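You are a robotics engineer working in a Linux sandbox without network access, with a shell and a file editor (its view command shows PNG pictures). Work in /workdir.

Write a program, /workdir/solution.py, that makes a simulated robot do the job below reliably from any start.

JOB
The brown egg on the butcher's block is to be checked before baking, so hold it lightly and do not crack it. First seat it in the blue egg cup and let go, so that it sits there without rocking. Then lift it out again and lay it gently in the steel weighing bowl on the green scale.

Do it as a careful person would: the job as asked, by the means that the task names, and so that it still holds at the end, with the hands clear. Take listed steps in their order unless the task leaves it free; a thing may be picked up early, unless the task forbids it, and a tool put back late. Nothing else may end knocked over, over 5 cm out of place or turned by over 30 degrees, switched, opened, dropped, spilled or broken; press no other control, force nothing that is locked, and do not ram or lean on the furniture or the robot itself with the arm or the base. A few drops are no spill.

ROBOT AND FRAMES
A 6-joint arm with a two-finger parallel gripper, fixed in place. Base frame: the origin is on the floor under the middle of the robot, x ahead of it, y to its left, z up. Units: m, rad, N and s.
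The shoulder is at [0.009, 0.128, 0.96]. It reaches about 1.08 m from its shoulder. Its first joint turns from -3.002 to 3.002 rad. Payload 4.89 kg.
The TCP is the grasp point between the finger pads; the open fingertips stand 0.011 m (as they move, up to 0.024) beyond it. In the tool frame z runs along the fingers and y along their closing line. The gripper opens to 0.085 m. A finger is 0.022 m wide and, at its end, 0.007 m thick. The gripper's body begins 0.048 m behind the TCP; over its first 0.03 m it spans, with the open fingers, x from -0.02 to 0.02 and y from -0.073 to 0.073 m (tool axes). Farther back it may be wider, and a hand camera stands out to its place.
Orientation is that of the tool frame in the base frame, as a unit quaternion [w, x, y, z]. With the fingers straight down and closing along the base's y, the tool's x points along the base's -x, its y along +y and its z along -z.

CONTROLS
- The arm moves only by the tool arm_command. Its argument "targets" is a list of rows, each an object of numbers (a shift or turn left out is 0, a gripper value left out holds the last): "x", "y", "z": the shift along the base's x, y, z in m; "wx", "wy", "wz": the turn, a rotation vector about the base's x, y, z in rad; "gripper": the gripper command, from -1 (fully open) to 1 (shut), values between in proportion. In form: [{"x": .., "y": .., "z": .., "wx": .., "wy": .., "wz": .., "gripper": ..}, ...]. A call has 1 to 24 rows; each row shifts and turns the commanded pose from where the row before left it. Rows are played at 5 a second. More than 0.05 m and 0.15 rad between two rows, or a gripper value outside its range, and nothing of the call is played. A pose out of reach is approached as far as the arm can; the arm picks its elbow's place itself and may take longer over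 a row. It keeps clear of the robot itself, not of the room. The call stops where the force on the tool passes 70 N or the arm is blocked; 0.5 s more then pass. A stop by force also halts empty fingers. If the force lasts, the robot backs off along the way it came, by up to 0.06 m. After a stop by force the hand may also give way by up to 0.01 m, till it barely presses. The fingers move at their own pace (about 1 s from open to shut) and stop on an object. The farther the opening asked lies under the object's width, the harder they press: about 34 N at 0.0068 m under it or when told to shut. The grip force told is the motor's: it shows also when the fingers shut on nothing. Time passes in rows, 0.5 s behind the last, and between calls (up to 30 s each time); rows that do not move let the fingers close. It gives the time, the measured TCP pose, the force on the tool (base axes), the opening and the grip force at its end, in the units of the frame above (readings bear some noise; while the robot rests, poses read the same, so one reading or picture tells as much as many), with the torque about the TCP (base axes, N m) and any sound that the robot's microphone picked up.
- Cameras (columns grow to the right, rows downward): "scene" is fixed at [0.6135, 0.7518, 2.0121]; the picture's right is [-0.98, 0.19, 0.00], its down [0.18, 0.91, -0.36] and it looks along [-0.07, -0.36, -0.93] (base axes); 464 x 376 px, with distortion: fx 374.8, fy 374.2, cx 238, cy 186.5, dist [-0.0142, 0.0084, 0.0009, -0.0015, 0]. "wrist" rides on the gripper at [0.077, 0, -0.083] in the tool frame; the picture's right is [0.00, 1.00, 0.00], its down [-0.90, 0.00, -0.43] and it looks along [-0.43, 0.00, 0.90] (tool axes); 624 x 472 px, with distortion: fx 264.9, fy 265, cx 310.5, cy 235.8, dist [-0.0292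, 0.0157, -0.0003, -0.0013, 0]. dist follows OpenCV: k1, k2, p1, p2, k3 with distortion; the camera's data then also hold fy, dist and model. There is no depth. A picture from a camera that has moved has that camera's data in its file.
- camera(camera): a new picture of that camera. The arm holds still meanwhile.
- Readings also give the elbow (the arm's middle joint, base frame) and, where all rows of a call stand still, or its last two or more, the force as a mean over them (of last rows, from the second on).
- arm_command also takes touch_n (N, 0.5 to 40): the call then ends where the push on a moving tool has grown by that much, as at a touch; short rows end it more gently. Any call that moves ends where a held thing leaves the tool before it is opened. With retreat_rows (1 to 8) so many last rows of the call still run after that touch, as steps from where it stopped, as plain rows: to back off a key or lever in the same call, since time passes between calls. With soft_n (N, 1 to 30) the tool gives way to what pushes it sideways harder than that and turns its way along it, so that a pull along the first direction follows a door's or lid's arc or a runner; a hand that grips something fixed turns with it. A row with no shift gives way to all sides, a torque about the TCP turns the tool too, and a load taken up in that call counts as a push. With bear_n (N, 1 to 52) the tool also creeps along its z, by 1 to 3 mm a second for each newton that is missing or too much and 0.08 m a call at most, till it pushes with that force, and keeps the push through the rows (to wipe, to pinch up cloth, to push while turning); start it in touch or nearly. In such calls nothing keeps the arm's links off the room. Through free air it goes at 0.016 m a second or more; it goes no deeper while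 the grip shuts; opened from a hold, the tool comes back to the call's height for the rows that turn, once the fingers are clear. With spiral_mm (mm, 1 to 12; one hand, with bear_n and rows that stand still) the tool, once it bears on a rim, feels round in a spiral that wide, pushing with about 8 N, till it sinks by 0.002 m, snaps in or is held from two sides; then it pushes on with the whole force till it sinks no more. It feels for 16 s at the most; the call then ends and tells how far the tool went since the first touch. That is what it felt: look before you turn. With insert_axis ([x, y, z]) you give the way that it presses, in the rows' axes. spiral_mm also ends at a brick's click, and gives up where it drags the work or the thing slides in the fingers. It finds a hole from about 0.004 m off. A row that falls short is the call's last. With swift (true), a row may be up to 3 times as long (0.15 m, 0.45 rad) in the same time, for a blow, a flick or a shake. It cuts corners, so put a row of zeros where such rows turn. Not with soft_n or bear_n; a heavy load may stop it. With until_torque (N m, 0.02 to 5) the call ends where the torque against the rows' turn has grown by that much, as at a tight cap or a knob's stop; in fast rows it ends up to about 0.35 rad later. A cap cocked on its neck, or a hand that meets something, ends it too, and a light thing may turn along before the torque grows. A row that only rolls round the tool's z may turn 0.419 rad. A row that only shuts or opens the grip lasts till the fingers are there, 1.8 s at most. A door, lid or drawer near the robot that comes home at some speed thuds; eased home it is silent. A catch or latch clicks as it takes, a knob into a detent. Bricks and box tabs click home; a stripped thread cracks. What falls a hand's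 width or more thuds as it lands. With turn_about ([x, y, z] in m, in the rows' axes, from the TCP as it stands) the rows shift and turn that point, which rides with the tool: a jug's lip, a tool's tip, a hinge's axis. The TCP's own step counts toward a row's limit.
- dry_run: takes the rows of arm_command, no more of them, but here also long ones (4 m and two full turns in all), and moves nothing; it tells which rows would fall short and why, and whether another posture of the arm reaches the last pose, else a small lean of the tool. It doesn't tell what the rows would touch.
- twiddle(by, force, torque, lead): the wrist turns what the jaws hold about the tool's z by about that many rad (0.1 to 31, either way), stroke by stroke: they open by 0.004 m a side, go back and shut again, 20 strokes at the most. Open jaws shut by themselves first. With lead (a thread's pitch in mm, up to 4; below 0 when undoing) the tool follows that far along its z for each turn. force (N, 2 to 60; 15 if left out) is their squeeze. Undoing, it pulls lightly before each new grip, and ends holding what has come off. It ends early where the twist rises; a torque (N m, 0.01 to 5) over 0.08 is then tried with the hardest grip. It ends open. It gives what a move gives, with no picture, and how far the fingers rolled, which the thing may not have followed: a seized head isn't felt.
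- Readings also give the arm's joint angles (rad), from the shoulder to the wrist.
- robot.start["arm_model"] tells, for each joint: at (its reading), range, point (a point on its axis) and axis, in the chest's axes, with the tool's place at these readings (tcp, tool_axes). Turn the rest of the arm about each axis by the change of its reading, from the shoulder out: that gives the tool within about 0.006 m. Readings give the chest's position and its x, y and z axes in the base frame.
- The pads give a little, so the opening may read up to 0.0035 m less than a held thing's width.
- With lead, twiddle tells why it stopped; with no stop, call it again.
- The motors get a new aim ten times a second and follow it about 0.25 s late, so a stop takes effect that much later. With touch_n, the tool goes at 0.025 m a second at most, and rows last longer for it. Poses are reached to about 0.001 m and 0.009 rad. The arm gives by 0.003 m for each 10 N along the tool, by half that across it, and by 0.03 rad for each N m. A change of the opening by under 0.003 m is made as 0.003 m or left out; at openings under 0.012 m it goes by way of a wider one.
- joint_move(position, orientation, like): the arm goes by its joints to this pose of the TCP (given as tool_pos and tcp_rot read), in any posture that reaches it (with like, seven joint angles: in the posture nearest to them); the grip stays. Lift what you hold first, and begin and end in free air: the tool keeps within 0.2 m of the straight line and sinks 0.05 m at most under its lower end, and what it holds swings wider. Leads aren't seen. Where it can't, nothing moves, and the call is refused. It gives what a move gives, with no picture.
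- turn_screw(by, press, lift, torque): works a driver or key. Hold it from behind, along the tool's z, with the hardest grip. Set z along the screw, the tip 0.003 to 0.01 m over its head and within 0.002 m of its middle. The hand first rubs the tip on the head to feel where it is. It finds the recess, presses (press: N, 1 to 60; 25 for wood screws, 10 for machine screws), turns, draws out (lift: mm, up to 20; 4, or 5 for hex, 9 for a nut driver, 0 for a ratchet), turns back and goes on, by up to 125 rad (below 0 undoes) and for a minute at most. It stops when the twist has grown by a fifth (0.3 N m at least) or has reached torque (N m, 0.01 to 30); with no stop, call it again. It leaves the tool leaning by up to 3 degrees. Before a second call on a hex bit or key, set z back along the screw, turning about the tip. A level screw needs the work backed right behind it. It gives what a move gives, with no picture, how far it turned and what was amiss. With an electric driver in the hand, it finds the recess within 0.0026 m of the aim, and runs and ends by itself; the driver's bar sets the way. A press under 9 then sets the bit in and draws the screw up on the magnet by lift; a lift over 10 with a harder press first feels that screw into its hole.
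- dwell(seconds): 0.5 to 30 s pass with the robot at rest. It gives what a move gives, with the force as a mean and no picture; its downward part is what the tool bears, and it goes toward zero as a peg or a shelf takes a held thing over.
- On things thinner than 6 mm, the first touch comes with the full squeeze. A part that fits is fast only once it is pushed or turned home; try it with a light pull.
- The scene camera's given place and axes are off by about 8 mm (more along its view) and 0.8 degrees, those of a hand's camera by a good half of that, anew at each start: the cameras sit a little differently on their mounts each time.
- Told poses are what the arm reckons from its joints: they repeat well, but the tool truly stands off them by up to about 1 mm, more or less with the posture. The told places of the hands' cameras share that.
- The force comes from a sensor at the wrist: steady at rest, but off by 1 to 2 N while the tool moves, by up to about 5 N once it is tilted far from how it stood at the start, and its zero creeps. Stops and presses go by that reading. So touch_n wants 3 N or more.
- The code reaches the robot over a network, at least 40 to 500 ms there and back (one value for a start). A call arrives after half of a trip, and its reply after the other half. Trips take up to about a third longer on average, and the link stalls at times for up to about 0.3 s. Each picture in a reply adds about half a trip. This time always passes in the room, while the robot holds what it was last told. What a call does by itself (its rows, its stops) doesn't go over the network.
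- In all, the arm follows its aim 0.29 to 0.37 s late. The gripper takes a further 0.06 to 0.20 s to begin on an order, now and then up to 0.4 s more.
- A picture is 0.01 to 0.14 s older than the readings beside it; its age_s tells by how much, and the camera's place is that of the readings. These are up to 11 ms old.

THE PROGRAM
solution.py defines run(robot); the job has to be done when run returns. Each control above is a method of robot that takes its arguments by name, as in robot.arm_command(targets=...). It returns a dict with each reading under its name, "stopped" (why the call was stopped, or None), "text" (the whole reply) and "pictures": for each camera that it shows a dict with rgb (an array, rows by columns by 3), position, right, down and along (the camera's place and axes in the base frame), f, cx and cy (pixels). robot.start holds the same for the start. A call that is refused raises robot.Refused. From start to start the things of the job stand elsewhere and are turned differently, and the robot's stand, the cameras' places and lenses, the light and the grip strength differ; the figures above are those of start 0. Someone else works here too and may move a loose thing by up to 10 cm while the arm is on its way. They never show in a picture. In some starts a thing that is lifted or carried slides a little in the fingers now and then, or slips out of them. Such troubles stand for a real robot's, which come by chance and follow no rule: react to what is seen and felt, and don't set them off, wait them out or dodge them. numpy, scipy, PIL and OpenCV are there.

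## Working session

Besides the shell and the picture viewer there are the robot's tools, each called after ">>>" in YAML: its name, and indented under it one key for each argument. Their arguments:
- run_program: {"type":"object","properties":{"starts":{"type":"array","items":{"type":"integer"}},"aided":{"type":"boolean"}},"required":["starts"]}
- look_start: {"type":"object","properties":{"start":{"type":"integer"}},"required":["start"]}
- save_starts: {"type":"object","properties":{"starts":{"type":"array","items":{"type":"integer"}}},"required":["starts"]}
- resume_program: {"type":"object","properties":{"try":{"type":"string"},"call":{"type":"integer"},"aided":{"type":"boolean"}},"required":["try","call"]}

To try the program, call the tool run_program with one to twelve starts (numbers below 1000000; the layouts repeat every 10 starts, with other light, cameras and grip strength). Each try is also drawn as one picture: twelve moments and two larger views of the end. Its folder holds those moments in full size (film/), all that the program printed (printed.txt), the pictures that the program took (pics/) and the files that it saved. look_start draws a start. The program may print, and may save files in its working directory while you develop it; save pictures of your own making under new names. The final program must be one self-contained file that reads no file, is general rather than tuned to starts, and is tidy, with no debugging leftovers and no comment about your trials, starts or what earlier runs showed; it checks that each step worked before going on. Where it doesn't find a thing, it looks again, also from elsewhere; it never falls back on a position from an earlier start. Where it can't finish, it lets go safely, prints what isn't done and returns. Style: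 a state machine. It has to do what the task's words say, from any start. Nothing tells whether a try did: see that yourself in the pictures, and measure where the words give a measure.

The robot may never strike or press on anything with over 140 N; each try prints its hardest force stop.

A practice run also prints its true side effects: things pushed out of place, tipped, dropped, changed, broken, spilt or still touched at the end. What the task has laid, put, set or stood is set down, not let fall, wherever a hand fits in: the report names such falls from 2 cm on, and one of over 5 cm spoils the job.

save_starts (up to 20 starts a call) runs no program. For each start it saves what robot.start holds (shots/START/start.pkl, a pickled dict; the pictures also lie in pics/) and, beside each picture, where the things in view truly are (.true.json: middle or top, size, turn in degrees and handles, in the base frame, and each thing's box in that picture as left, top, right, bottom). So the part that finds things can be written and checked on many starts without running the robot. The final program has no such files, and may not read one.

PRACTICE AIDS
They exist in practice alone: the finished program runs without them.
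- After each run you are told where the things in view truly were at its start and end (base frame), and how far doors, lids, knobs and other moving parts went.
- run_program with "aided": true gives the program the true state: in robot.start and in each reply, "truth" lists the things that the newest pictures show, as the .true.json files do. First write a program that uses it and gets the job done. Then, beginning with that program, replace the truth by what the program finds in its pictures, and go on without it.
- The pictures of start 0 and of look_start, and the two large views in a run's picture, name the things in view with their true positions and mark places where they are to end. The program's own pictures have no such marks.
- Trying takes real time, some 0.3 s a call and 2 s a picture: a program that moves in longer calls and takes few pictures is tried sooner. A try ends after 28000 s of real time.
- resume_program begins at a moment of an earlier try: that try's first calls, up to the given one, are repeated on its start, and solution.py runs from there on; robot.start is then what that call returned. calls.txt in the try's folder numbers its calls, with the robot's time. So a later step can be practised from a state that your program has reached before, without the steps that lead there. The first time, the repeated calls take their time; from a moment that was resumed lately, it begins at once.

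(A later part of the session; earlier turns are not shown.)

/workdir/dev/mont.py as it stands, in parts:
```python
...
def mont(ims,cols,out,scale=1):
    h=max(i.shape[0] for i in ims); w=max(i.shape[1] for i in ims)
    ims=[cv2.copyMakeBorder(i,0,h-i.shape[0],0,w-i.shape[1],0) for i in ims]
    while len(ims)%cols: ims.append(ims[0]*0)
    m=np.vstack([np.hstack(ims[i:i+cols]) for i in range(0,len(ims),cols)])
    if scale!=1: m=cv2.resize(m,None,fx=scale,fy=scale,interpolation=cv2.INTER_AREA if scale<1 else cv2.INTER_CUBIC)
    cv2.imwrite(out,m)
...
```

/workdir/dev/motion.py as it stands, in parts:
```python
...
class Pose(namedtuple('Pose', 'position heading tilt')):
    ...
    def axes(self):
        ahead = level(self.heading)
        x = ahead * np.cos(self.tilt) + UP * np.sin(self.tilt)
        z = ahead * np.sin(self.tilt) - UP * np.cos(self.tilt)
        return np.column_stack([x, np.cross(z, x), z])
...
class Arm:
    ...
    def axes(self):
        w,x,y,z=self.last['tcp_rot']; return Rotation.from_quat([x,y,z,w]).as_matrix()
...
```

View /workdir/v/m.png

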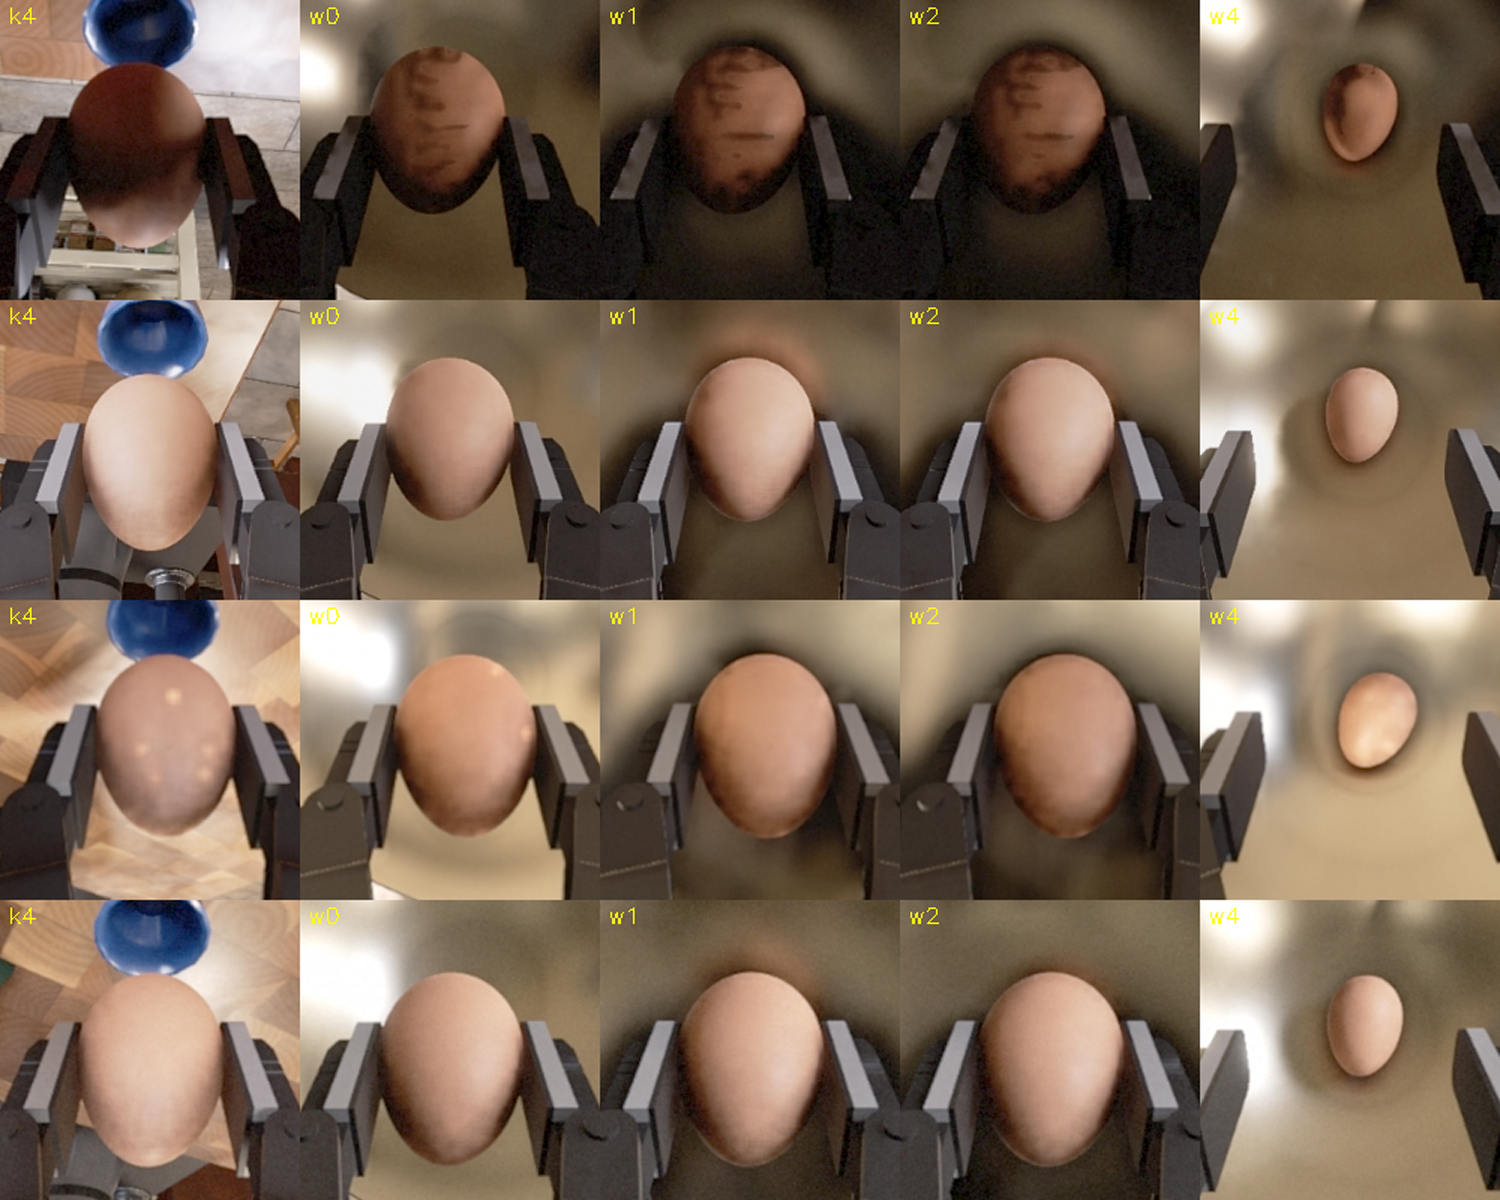

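```bash
cd /workdir/dev; cat > data.py <<'E'
import pickle,glob,numpy as np
RUNS=sorted(glob.glob('/workdir/runs/00[569]_start*'))
def load(run):
    log=pickle.load(open(run+'/log.pkl','rb')); D={}
    for tag,cam,r in log: D[tag]=r
    return D
def truth(r,name):
    for t in r['truth']:
        if name=='cup' and t['name']=='egg cup' and t['yaw']!=90.0: return t
        if t['name']==name: return t
E
python3 - <<'E'
from data import *
import json
D=load(RUNS[-1])
print({k:v for k,v in D['start'].items() if k not in('pictures','truth','text')})
print({k:v for k,v in D['e1']['pictures']['wrist'].items() if k!='rgb'})
for t in D['start']['truth']: print(t)
for r in RUNS:
    D=load(r); print(r[-11:],truth(D['start'],'egg')['size'],truth(D['start'],'cup')['size'],truth(D['start'],'scale bowl')['size'],D['start']['pictures']['wrist']['rgb'].shape,D['start']['pictures']['wrist']['f'],D['start']['tool_pos'],D['start']['chest position'] if 'chest position' in D['start'] else '')
E
```

```text
{'stopped': None, 'time': 0.0, 'tool_pos': [0.2441, 0.3564, 1.3154], 'tcp_rot': [0.0, -0.001, 1.0, 0.0], 'wrist_force': [0.0, 0.0, 0.0], 'moment': [0.0, 0.0, 0.0], 'finger_gap': 0.0853, 'gripper_force': 0.0, 'joint angles': [0.754, -0.168, 0.0, 1.265, 1.098, 1.571, 0.752], 'elbow': [0.0039, -0.0431, 1.379], 'chest position': [-0.0001, -0.0, 0.9598], 'chest axes': [[1.0, 0.0, 0.0], [0.0, 1.0, 0.0], [0.0, 0.0, 1.0]], 'arm_model': {'at': [0.75381, -0.1672, 0.0, 1.26571, 1.09746, 1.57097, 0.75241], 'range': [[-2.96706, 2.96706], [-1.65806, 1.95477], [0.0, 0.0], [0.03491, 2.86234], [-1.15192, 4.76475], [-2.96706, 2.96706], [-3.05433, 3.05433]], 'point': [[0.06, 0.0, 0.0], [-0.0345, 0.1006, 0.0], [-0.0345, 0.1006, 0.0], [0.0036, -0.0433, 0.4191], [0.2581, 0.1956, 0.5974], [0.1712, 0.2882, 0.5974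], [0.2441, 0.3566, 0.4973]], 'axis': [[0.0, 0.0, 1.0], [-0.6845, 0.729, 0.0], [0.0, 0.0, 0.0], [-0.6845, 0.729, 0.0], [0.6845, -0.729, 0.0], [-0.729, -0.6845, 0.001], [-0.0007, -0.0008, -1.0]], 'slides': [False, False, False, False, False, False, False], 'tcp': [0.244, 0.3565, 0.3552], 'tool_axes': [[-1.0, -0.0015, 0.0007], [-0.0015, 1.0, -0.0008], [-0.0007, -0.0008, -1.0]]}}
{'position': array([0.686 , 0.3272, 1.1156]), 'right': array([ 0.6249, -0.7807,  0.0008]), 'down': array([-0.7677, -0.6143,  0.1828]), 'along': array([-0.1422, -0.1148, -0.9831]), 'f': 264.9, 'cx': 310.5, 'cy': 235.8, 'fy': 265.0, 'dist': array([-0.0292,  0.0157, -0.0003, -0.0013,  0.    ]), 'model': 'radial', 'age_s': 0.036}
{'name': 'egg', 'centre': [0.646, 0.295, 0.948], 'size': [0.043, 0.043, 0.057], 'yaw': 112.0, 'tilt': 0, 'foot_top_z': [0.92, 0.977]}
{'name': 'egg cup', 'centre': [0.931, 0.205, 0.944], 'size': [0.048, 0.047, 0.048], 'yaw': -126.0, 'tilt': 0, 'foot_top_z': [0.92, 0.968]}
{'name': 'scale bowl', 'top': [0.475, 0.665, 1.14], 'size': [0.08, 0.08], 'yaw': 98.0}
{'name': 'steel weighing bowl', 'centre': [0.475, 0.665, 1.172], 'size': [0.248, 0.242, 0.072], 'yaw': 98.0, 'tilt': 0, 'foot_top_z': [1.136, 1.208]}
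{'name': 'dark green cloth', 'centre': [0.47, 0.388, 0.961], 'corners': [[0.37, 0.304, 0.926], [0.533, 0.272, 0.923], [0.577, 0.484, 0.975], [0.428, 0.513, 0.943]], 'top_z': 0.978, 'own_corners': [[0.533, 0.272, 0.923], [0.577, 0.484, 0.975], [0.428, 0.513, 0.943], [0.37, 0.304, 0.926]], 'lies_open': 0.84}
{'name': 'scale cradle', 'centre': [0.475, 0.665, 1.136], 'moves': 'slides', 'axis': [0.0, 0.0, -1.0], 'now': 0.0, 'shut_open': [-0.003, 0.018]}
{'name': 'clear food box lid', 'centre': [0.5, 0.435, 0.968], 'size': [0.2, 0.135, 0.008], 'yaw': 78.0, 'tilt': 0, 'foot_top_z': [0.964, 0.972]}
005_start20 [0.043, 0.043, 0.057] [0.048, 0.047, 0.048] [0.08, 0.08] (472, 624, 3) 264.9 [0.3669, 0.1261, 1.3121] [0.0001, -0.0002, 0.9598]
005_start25 [0.043, 0.043, 0.057] [0.048, 0.047, 0.048] [0.08, 0.08] (472, 624, 3) 264.9 [0.2478, 0.2991, 1.3183] [0.0, -0.0001, 0.9598]
005_start26 [0.043, 0.043, 0.057] [0.048, 0.047, 0.048] [0.08, 0.08] (472, 624, 3) 264.9 [0.2924, 0.2548, 1.3406] [-0.0001, -0.0001, 0.9599]
006_start21 [0.043, 0.043, 0.057] [0.048, 0.047, 0.048] [0.08, 0.08] (472, 624, 3) 264.9 [0.2508, 0.296, 1.2821] [0.0001, -0.0, 0.9598]
006_start22 [0.043, 0.043, 0.057] [0.048, 0.047, 0.048] [0.08, 0.08] (472, 624, 3) 264.9 [0.2702, 0.2775, 1.3417] [0.0001, -0.0001, 0.9599]
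006_start23 [0.043, 0.043, 0.057] [0.048, 0.047, 0.048] [0.08, 0.08] (472, 624, 3) 264.9 [0.4153, 0.12, 1.2826] [0.0, 0.0001, 0.96]
006_start24 [0.043, 0.043, 0.057] [0.048, 0.047, 0.048] [0.08, 0.08] (472, 624, 3) 264.9 [0.3848, -0.0492, 1.341] [-0.0002, -0.0, 0.96]
006_start27 [0.043, 0.043, 0.057] [0.048, 0.047, 0.048] [0.08, 0.08] (472, 624, 3) 264.9 [0.1873, 0.3398, 1.2821] [-0.0001, 0.0, 0.9601]
006_start28 [0.043, 0.043, 0.057] [0.048, 0.047, 0.048] [0.08, 0.08] (472, 624, 3) 264.9 [0.3859, 0.0432, 1.3366] [-0.0001, -0.0, 0.9597]
006_start29 [0.043, 0.043, 0.057] [0.048, 0.047, 0.048] [0.08, 0.08] (472, 624, 3) 264.9 [0.3137, 0.2287, 1.2809] [-0.0, 0.0001, 0.96]
006_start30 [0.043, 0.043, 0.057] [0.048, 0.047, 0.048] [0.08, 0.08] (472, 624, 3) 264.9 [0.383, 0.067, 1.324] [0.0001, -0.0001, 0.96]
006_start35 [0.043, 0.043, 0.057] [0.048, 0.047, 0.048] [0.08, 0.08] (472, 624, 3) 264.9 [0.1745, 0.3469, 1.282] [0.0001, 0.0001, 0.96]
006_start36 [0.043, 0.043, 0.057] [0.048, 0.047, 0.048] [0.08, 0.08] (472, 624, 3) 264.9 [0.3231, 0.2151, 1.3595] [0.0003, 0.0001, 0.9598]
009_start25 [0.043, 0.043, 0.057] [0.048, 0.047, 0.048] [0.08, 0.08] (472, 624, 3) 264.9 [0.2478, 0.2991, 1.3183] [0.0, -0.0001, 0.9598]
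009_start26 [0.043, 0.043, 0.057] [0.048, 0.047, 0.048] [0.08, 0.08] (472, 624, 3) 264.9 [0.2924, 0.2548, 1.3406] [-0.0001, -0.0001, 0.9599]
009_start27 [0.043, 0.043, 0.057] [0.048, 0.047, 0.048] [0.08, 0.08] (472, 624, 3) 264.9 [0.1873, 0.3398, 1.2821] [-0.0001, 0.0, 0.9601]
009_start41 [0.043, 0.043, 0.057] [0.048, 0.047, 0.048] [0.08, 0.08] (472, 624, 3) 264.9 [0.1305, 0.3658, 1.2818] [-0.0001, 0.0001, 0.9598]
009_start42 [0.043, 0.043, 0.057] [0.048, 0.047, 0.048] [0.08, 0.08] (472, 624, 3) 264.9 [0.3879, -0.0177, 1.363] [-0.0, -0.0002, 0.9598]
009_start43 [0.043, 0.043, 0.057] [0.048, 0.047, 0.048] [0.08, 0.08] (472, 624, 3) 264.9 [0.3853, 0.0373, 1.3428] [-0.0, -0.0, 0.96]
009_start44 [0.043, 0.043, 0.057] [0.048, 0.047, 0.048] [0.08, 0.08] (472, 624, 3) 264.9 [0.336, 0.1941, 1.3119] [-0.0, 0.0, 0.9599]
009_start47 [0.043, 0.043, 0.057] [0.048, 0.047, 0.048] [0.08, 0.08] (472, 624, 3) 264.9 [0.2441, 0.3564, 1.3154] [-0.0001, -0.0, 0.9598]
```

```bash
cd /workdir/dev; cat > vis1.py <<'E'
import itertools
import cv2
import numpy as np
from scipy.optimize import least_squares
from scipy.spatial.transform import Rotation

UP = np.array([0.0, 0.0, 1.0])
rad = np.radians
def unit(v): return v / np.linalg.norm(v, axis=-1, keepdims=True)
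def level(a): return np.stack([np.cos(a), np.sin(a), np.zeros_like(a)], -1)

class View:
    def __init__(self, picture, mount=None):
        self.rgb = np.ascontiguousarray(picture['rgb'], np.uint8)
        self.focal = np.array([picture['f'], picture.get('fy', picture['f'])])
        self.middle = np.array([picture['cx'], picture['cy']])
        self.dist = np.array(picture.get('dist', np.zeros(5)), float)
        self.told_place = np.array(picture['position'], float)
        self.told_axes = Rotation.from_matrix(np.column_stack([picture[k] for k in ('right', 'down', 'along')])).as_matrix()
        self.remount(np.zeros(6) if mount is None else mount)
    def remount(self, mount):
        self.place = self.told_place + self.told_axes @ mount[:3]
        self.axes = self.told_axes @ Rotation.from_rotvec(mount[3:]).as_matrix()
    def project(self, points):
        local = (points - self.place) @ self.axes
        depth = np.maximum(local[..., 2], 1e-3)
        x, y = np.clip(local[..., 0] / depth, -2, 2), np.clip(local[..., 1] / depth, -2, 2)
        k1, k2, p1, p2, k3 = self.dist
        r = x * x + y * y
        bend = 1 + r * (k1 + r * (k2 + r * k3))
        u = x * bend + 2 * p1 * x * y + p2 * (r + 2 * x * x)
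        v = y * bend + 2 * p2 * x * y + p1 * (r + 2 * y * y)
        return np.stack([u, v], -1) * self.focal + self.middle
    def rays(self, pixels):
        flat = (np.asarray(pixels, float).reshape(-1, 1, 2) - self.middle) / self.focal
        ideal = cv2.undistortPoints(flat, np.eye(3), self.dist)[:, 0]
        return unit(np.c_[ideal, np.ones(len(ideal))] @ self.axes.T)
    def at_height(self, pixels, z):
        rays = self.rays(pixels)
        return self.place + rays * ((z - self.place[2]) / np.minimum(rays[:, 2], -1e-3))[:, None]

def features(view):
    grey = cv2.createCLAHE(3.0, (6, 6)).apply(cv2.cvtColor(view.rgb, cv2.COLOR_RGB2GRAY))
    keys, codes = cv2.SIFT_create(2500, contrastThreshold=0.02, enable_precise_upscale=True).detectAndCompute(grey, None)
    return np.array([k.pt for k in keys]), codes

def calibrate(views, verbose=False):
    found = [features(v) for v in views]
    pairs = []; heights = []
    for i, j in itertools.combinations(range(len(views)), 2):
        m = [a for a, b in cv2.BFMatcher().knnMatch(found[i][1], found[j][1], k=2) if a.distance < 0.8 * b.distance]
        a, b = found[i][0][[k.queryIdx for k in m]], found[j][0][[k.trainIdx for k in m]]
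        pairs.append((views[i], views[j], a, b))
    zs = np.arange(0.5, 1.2, 0.005)
    def apart(z): return [np.linalg.norm(u.at_height(a, z) - v.at_height(b, z), axis=1) for u, v, a, b in pairs]
    z = zs[np.argmax([np.exp(-(np.concatenate(apart(z)) / 0.02) ** 2).sum() for z in zs])]
    x = np.r_[np.zeros(6), z]
    for gate in (0.03, 0.006, 0.002):
        keep = [d < gate for d in apart(x[6])]
        def res(x):
            for v in views: v.remount(x[:6])
            r = [(v.project(u.at_height(a[k], x[6])) - b[k]).ravel() for (u, v, a, b), k in zip(pairs, keep) if k.any()]
            return np.concatenate(r + [x[:3] / 0.01, x[3:6] / 0.02])
        s = least_squares(res, x, loss='soft_l1', f_scale=0.4, x_scale=0.01); x = s.x; r = res(x)
    if verbose: print([k.sum() for k in keep], np.median(np.abs(r)).round(2), (x[:3]*1000).round(1), np.degrees(x[3:6]).round(2), x[6].round(4))
    return x
E
cat > t_cal.py <<'E'
from data import *; from vis1 import *; import time
cal={}
for r in RUNS:
    D=load(r); t=time.time(); print(r[-11:],end=' ')
    x=calibrate([View(D[k]['pictures']['wrist']) for k in('s0','s1','s2')],True)
    print('           ',end=' ')
    x=calibrate([View(D[k]['pictures']['wrist']) for k in('s0','s1','s2','c0','e0')],True)
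    cal[r]=x
pickle.dump(cal,open('cal.pkl','wb')); print(time.time()-t)
E
python3 t_cal.py 2>&1 | sed 's/np.int64//g'
```

```text
005_start20 [(193), (135), (172)] 0.28 [ 1.7  0.6 -9.1] [-0.26 -0.16  0.24] 0.9259
            [(181), (132), (54), (0), (172), (76), (3), (75), (7), (10)] 0.33 [ 1.4 -0.8 -8.7] [-0.39 -0.13  0.18] 0.9216
005_start25 [(272), (223), (279)] 0.18 [4.9 1.9 3. ] [0.06 0.04 0.08] 0.9096
            [(270), (221), (10), (14), (280), (16), (45), (15), (45), (78)] 0.2 [4.4 2.  4.5] [ 0.03  0.11 -0.18] 0.9181
005_start26 [(176), (240), (302)] 0.16 [ 1.4 -0.1 -2.3] [ 0.46 -0.1   0.29] 0.9202
            [(174), (241), (94), (61), (301), (45), (94), (46), (117), (4)] 0.22 [ 0.8 -0.2 -3.5] [ 0.44 -0.07  0.39] 0.9191
006_start21 [(141), (192), (213)] 0.21 [-1.3  2.9  5.3] [ 0.11  0.01 -0.28] 0.9188
            [(142), (188), (111), (121), (214), (109), (72), (98), (57), (137)] 0.26 [-1.2  2.6  4.8] [ 0.05  0.   -0.43] 0.9193
006_start22 [(94), (93), (125)] 0.32 [2.3 0.3 4.5] [ 0.28  0.47 -0.33] 0.9217
            [(95), (95), (58), (13), (129), (45), (27), (33), (25), (9)] 0.39 [ 1.8 -0.1  4.8] [ 0.25  0.52 -0.23] 0.9204
006_start23 [(187), (181), (164)] 0.21 [ 3.4 -3.6 -4.7] [ 0.47 -0.35  0.44] 0.9142
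            [(190), (183), (72), (70), (170), (62), (65), (54), (49), (149)] 0.26 [ 3.  -2.9 -5.5] [ 0.47 -0.29  0.1 ] 0.9203
006_start24 [(243), (231), (207)] 0.18 [-0.5  5.3  5.4] [ 0.35  0.07 -0.06] 0.9159
            [(236), (231), (35), (86), (204), (32), (60), (60), (86), (141)] 0.24 [-1.1  4.7  6.4] [ 0.28  0.14 -0.15] 0.9202
006_start27 [(198), (161), (220)] 0.21 [ -0.9  -1.7 -10.5] [0.17 0.26 0.13] 0.9192
            [(200), (162), (16), (98), (221), (34), (95), (46), (69), (61)] 0.25 [ -1.1  -1.8 -10.4] [ 0.15  0.29 -0.02] 0.9211
006_start28 [(237), (154), (206)] 0.19 [4.8 2.2 3.9] [ 0.18 -0.39  0.04] 0.9153
            [(236), (157), (159), (14), (206), (137), (23), (97), (25), (22)] 0.24 [4.4 2.3 3.9] [ 0.18 -0.34 -0.04] 0.9185
006_start29 [(293), (238), (236)] 0.17 [-0.3  1.3 -1.7] [0.23 0.05 0.88] 0.9123
            [(293), (234), (93), (17), (239), (75), (45), (54), (62), (6)] 0.28 [-0.7  3.3 -3. ] [0.37 0.1  0.52] 0.9178
006_start30 [(217), (187), (151)] 0.25 [ -2.4  -0.9 -10.8] [-0.41  0.25  0.47] 0.9094
            [(217), (186), (64), (7), (151), (70), (5), (81), (22), (14)] 0.28 [ -2.8  -0.4 -10. ] [-0.44  0.32  0.03] 0.9199
006_start35 [(250), (180), (179)] 0.22 [ 4.6  8.3 -3.3] [-0.17  0.15  0.18] 0.9245
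            [(248), (180), (6), (17), (181), (8), (33), (12), (37), (34)] 0.25 [ 4.8  7.2 -2.5] [-0.26  0.12  0.26] 0.9216
006_start36 [(103), (164), (148)] 0.2 [-0.4 -2.  -2.9] [ 0.21  0.11 -0.  ] 0.9204
            [(103), (165), (61), (39), (148), (42), (37), (25), (77), (27)] 0.24 [-0.9 -1.4 -3.8] [0.27 0.15 0.08] 0.9196
009_start25 [(264), (209), (243)] 0.18 [4.9 1.8 3.2] [ 0.02  0.04 -0.04] 0.9128
            [(262), (207), (10), (16), (246), (11), (45), (11), (29), (75)] 0.21 [4.5 1.9 4.6] [ 0.02  0.1  -0.15] 0.9181
009_start26 [(169), (238), (291)] 0.18 [ 1.3 -0.1 -2.7] [ 0.46 -0.09  0.3 ] 0.9197
            [(166), (240), (109), (61), (291), (40), (89), (39), (100), (9)] 0.22 [ 0.8 -0.2 -3.3] [ 0.44 -0.06  0.39] 0.9189
009_start27 [(215), (162), (196)] 0.2 [ -0.8  -1.5 -10.7] [0.21 0.24 0.33] 0.9198
            [(209), (162), (21), (114), (195), (32), (88), (45), (79), (64)] 0.28 [ -1.1  -1.9 -10.6] [ 0.13  0.29 -0.04] 0.9211
009_start41 [(143), (137), (152)] 0.21 [-3.2  4.7 -0.2] [-0.43 -0.33  0.25] 0.9165
            [(143), (140), (40), (104), (151), (98), (81), (72), (51), (117)] 0.25 [-3.   3.6  0.8] [-0.58 -0.31 -0.17] 0.9198
009_start42 [(210), (185), (241)] 0.24 [0.8 1.1 4.1] [0.15 0.05 0.31] 0.9176
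            [(210), (180), (109), (49), (239), (73), (56), (50), (47), (27)] 0.29 [0.3 0.4 4.3] [0.05 0.11 0.13] 0.9207
009_start43 [(191), (183), (170)] 0.21 [-5.   3.7  2.5] [-0.08  0.02 -0.13] 0.9213
            [(187), (180), (66), (60), (167), (71), (57), (58), (50), (176)] 0.26 [-4.8  4.6  2.2] [ 0.02 -0.01 -0.11] 0.9201
009_start44 [(126), (106), (95)] 0.26 [ 2.3 -0.7 -5.4] [ 0.18 -0.21 -0.16] 0.9268
            [(121), (104), (31), (47), (96), (22), (46), (35), (38), (47)] 0.31 [ 2.3 -1.1 -5.9] [ 0.2  -0.22  0.13] 0.92
009_start47 [(261), (213), (256)] 0.2 [ 3.7 -2.3  3.6] [ 0.05 -0.48 -0.08] 0.916
            [(259), (214), (34), (107), (257), (55), (116), (49), (90), (78)] 0.25 [ 3.4 -1.7  3.7] [ 0.09 -0.45 -0.15] 0.9177
1.9087607860565186
```

```bash
cd /workdir/dev; cat > vis2.py <<'E'
from vis1 import *

def ovoid(width, length, taper):
    t = np.sin(np.linspace(-np.pi / 2, np.pi / 2, 121))
    return np.column_stack([width / 2 * np.sqrt(1 - t * t) * (1 - taper * t), length / 2 * t])

def support(profile, axis, normals):
    """The points of a turned body that lie farthest along the normals."""
    along = normals @ axis
    across = normals - along[..., None] * axis
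    size = np.linalg.norm(across, axis=-1) + 1e-9
    best = profile[np.argmax(size[..., None] * profile[:, 0] + along[..., None] * profile[:, 1], -1)]
    return across * (best[..., 0] / size)[..., None] + best[..., 1, None] * axis

def outline(view, profile, centre, axis, count=72):
    sight = centre - view.place
    distance = np.linalg.norm(sight, axis=-1)[..., None, None]
    sight = unit(sight)
    first = unit(np.cross(view.axes[:, 1], sight))
    second = np.cross(sight, first)
    turn = np.arange(count)[:, None] * 2 * np.pi / count
    ring = np.cos(turn) * first[..., None, :] + np.sin(turn) * second[..., None, :]
    sight = sight[..., None, :]
    normals = ring
    for _ in range(3):
        points = support(profile, axis, normals)
        slope = (points * ring).sum(-1, keepdims=True) / (distance + (points * sight).sum(-1, keepdims=True))
        normals = unit(ring - slope * sight)
    return centre[..., None, :] + support(profile, axis, normals), normals

def sample(image, pixels):
    flat = pixels.reshape(-1, pixels.shape[-2], 2).astype(np.float32)
    parts = [cv2.remap(image, flat[i:i + 30000], None, cv2.INTER_LINEAR, borderMode=cv2.BORDER_REPLICATE) for i in range(0, len(flat), 30000)]
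    return np.concatenate(parts).reshape(pixels.shape[:-1] + image.shape[2:])
E
cat > t_model.py <<'E'
from data import *; from vis2 import *; from mont import mont
cal=pickle.load(open('cal.pkl','rb'))
EGG=ovoid(0.0425,0.057,0.12)
ims=[]
for r in RUNS[-6:]:
    D=load(r)
    for k in('c0','e0','e1','e2','k0','k1','k2'):
        v=View(D[k]['pictures']['wrist'],cal[r][:6]); t=truth(D[k],'egg')
        if t is None: ims.append(np.zeros((220,220,3),np.uint8)); continue
        c=np.array(t['centre']); P,N=outline(v,EGG,c,UP,36)
        px=v.project(P); m=px.mean(0); s=220/(2.8*np.linalg.norm(px-m,axis=1).mean())
        M=np.array([[s,0,110-s*m[0]],[0,s,110-s*m[1]]])
        im=cv2.warpAffine(v.rgb[:,:,::-1],M,(220,220),flags=cv2.INTER_CUBIC)
        for p in (px-m)*s+110: cv2.circle(im,tuple(np.round(p).astype(int).tolist()),1,(0,255,0),-1)
        ims.append(im)
mont(ims,7,'/workdir/v/m.png')
E
python3 t_model.py
```

```text
(no output)
```

View /workdir/v/m.png

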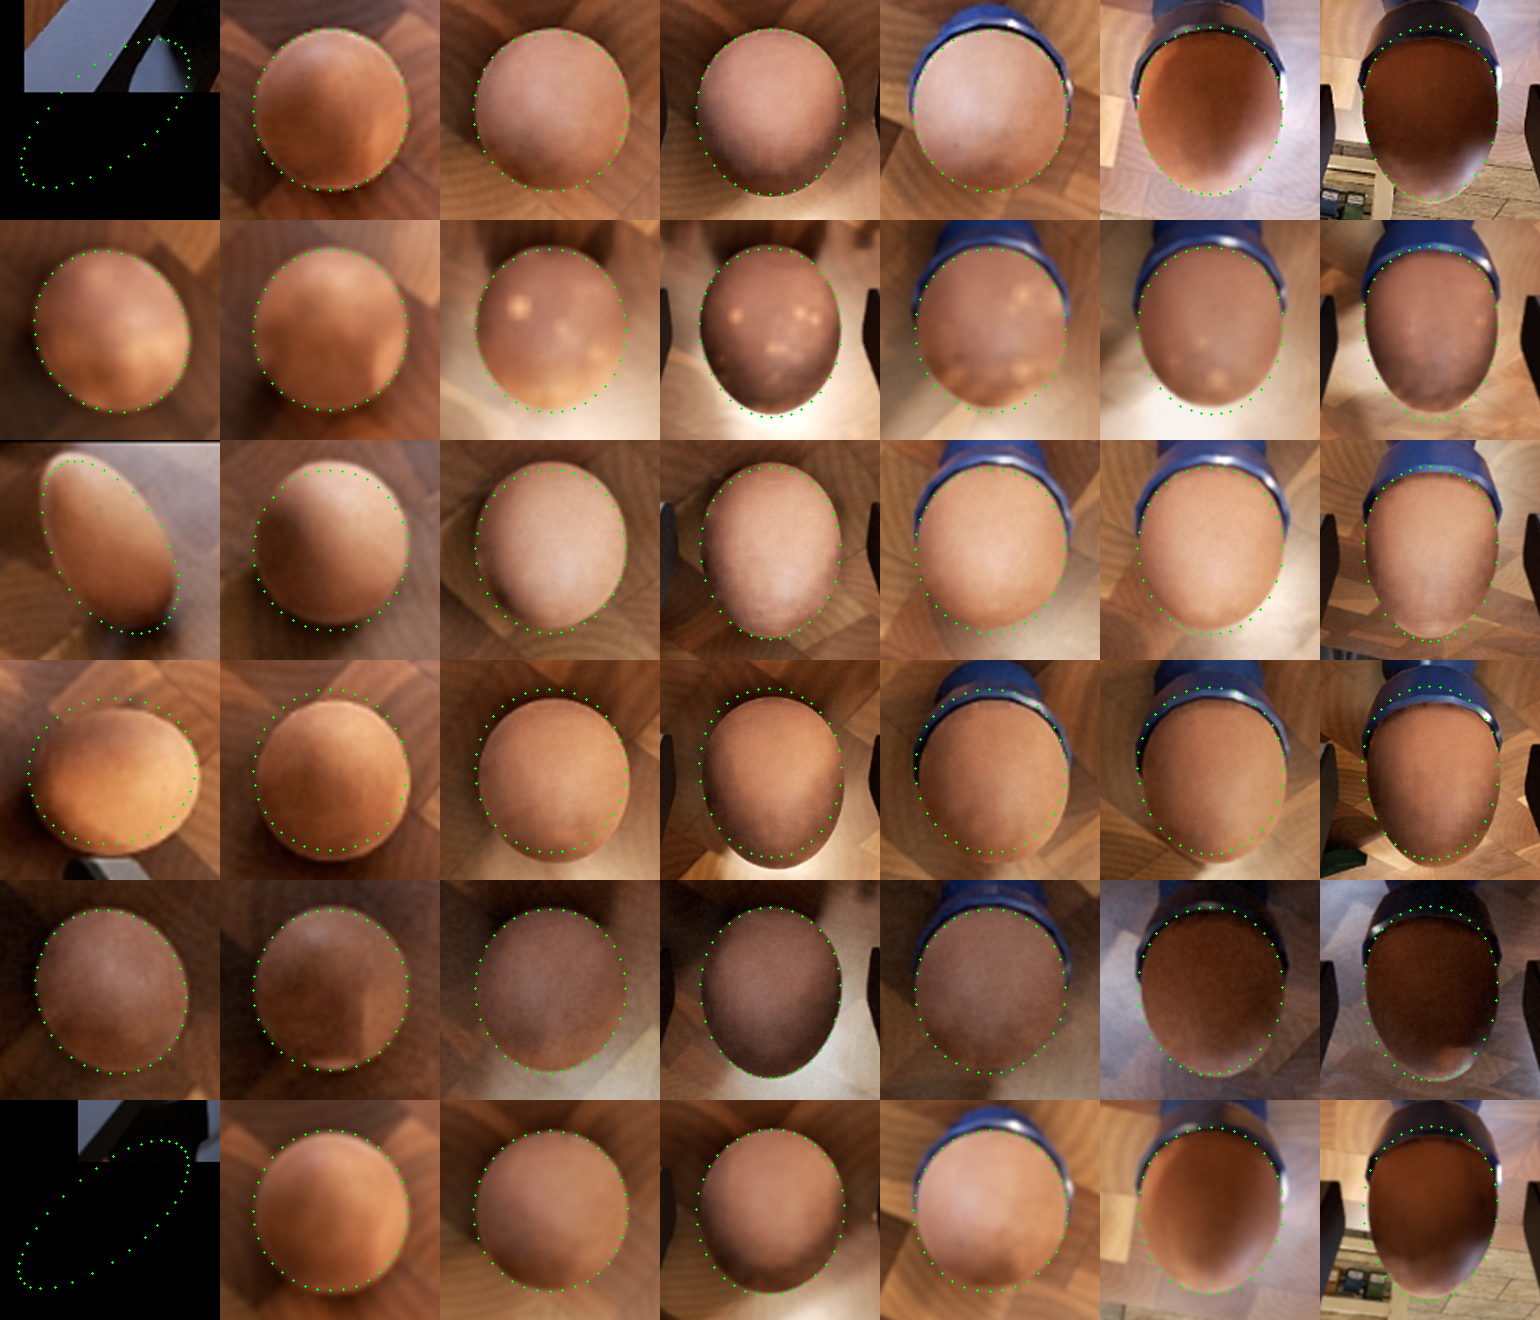

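```bash
cd /workdir/dev; cat > t_model2.py <<'E'
from data import *; from vis2 import *; from mont import mont
cal=pickle.load(open('cal.pkl','rb'))
CUP=np.array([[0.0238,0.0465],[0.0235,0.0475],[0.0228,0.048],[0.0175,0],[0.0175,0.002]])
ims=[]
for r in RUNS[-8:-3]:
    D=load(r)
    for k in('s2','c0','e0','e1','h1','k4'):
        v=View(D[k]['pictures']['wrist'],cal[r][:6]); t=truth(D['start'],'cup')
        c=np.array(t['centre']); c[2]=0.92; P,N=outline(v,CUP,c,UP,36)
        px=v.project(P); m=px.mean(0); s=250/(2.8*np.linalg.norm(px-m,axis=1).mean())
        M=np.array([[s,0,125-s*m[0]],[0,s,125-s*m[1]]])
        im=cv2.warpAffine(v.rgb[:,:,::-1],M,(250,250),flags=cv2.INTER_CUBIC)
        for p in (px-m)*s+125: cv2.circle(im,tuple(np.round(p).astype(int).tolist()),1,(0,255,0),-1)
        ims.append(im)
mont(ims,6,'/workdir/v/m.png')
E
python3 t_model2.py
```

```text
(no output)
```

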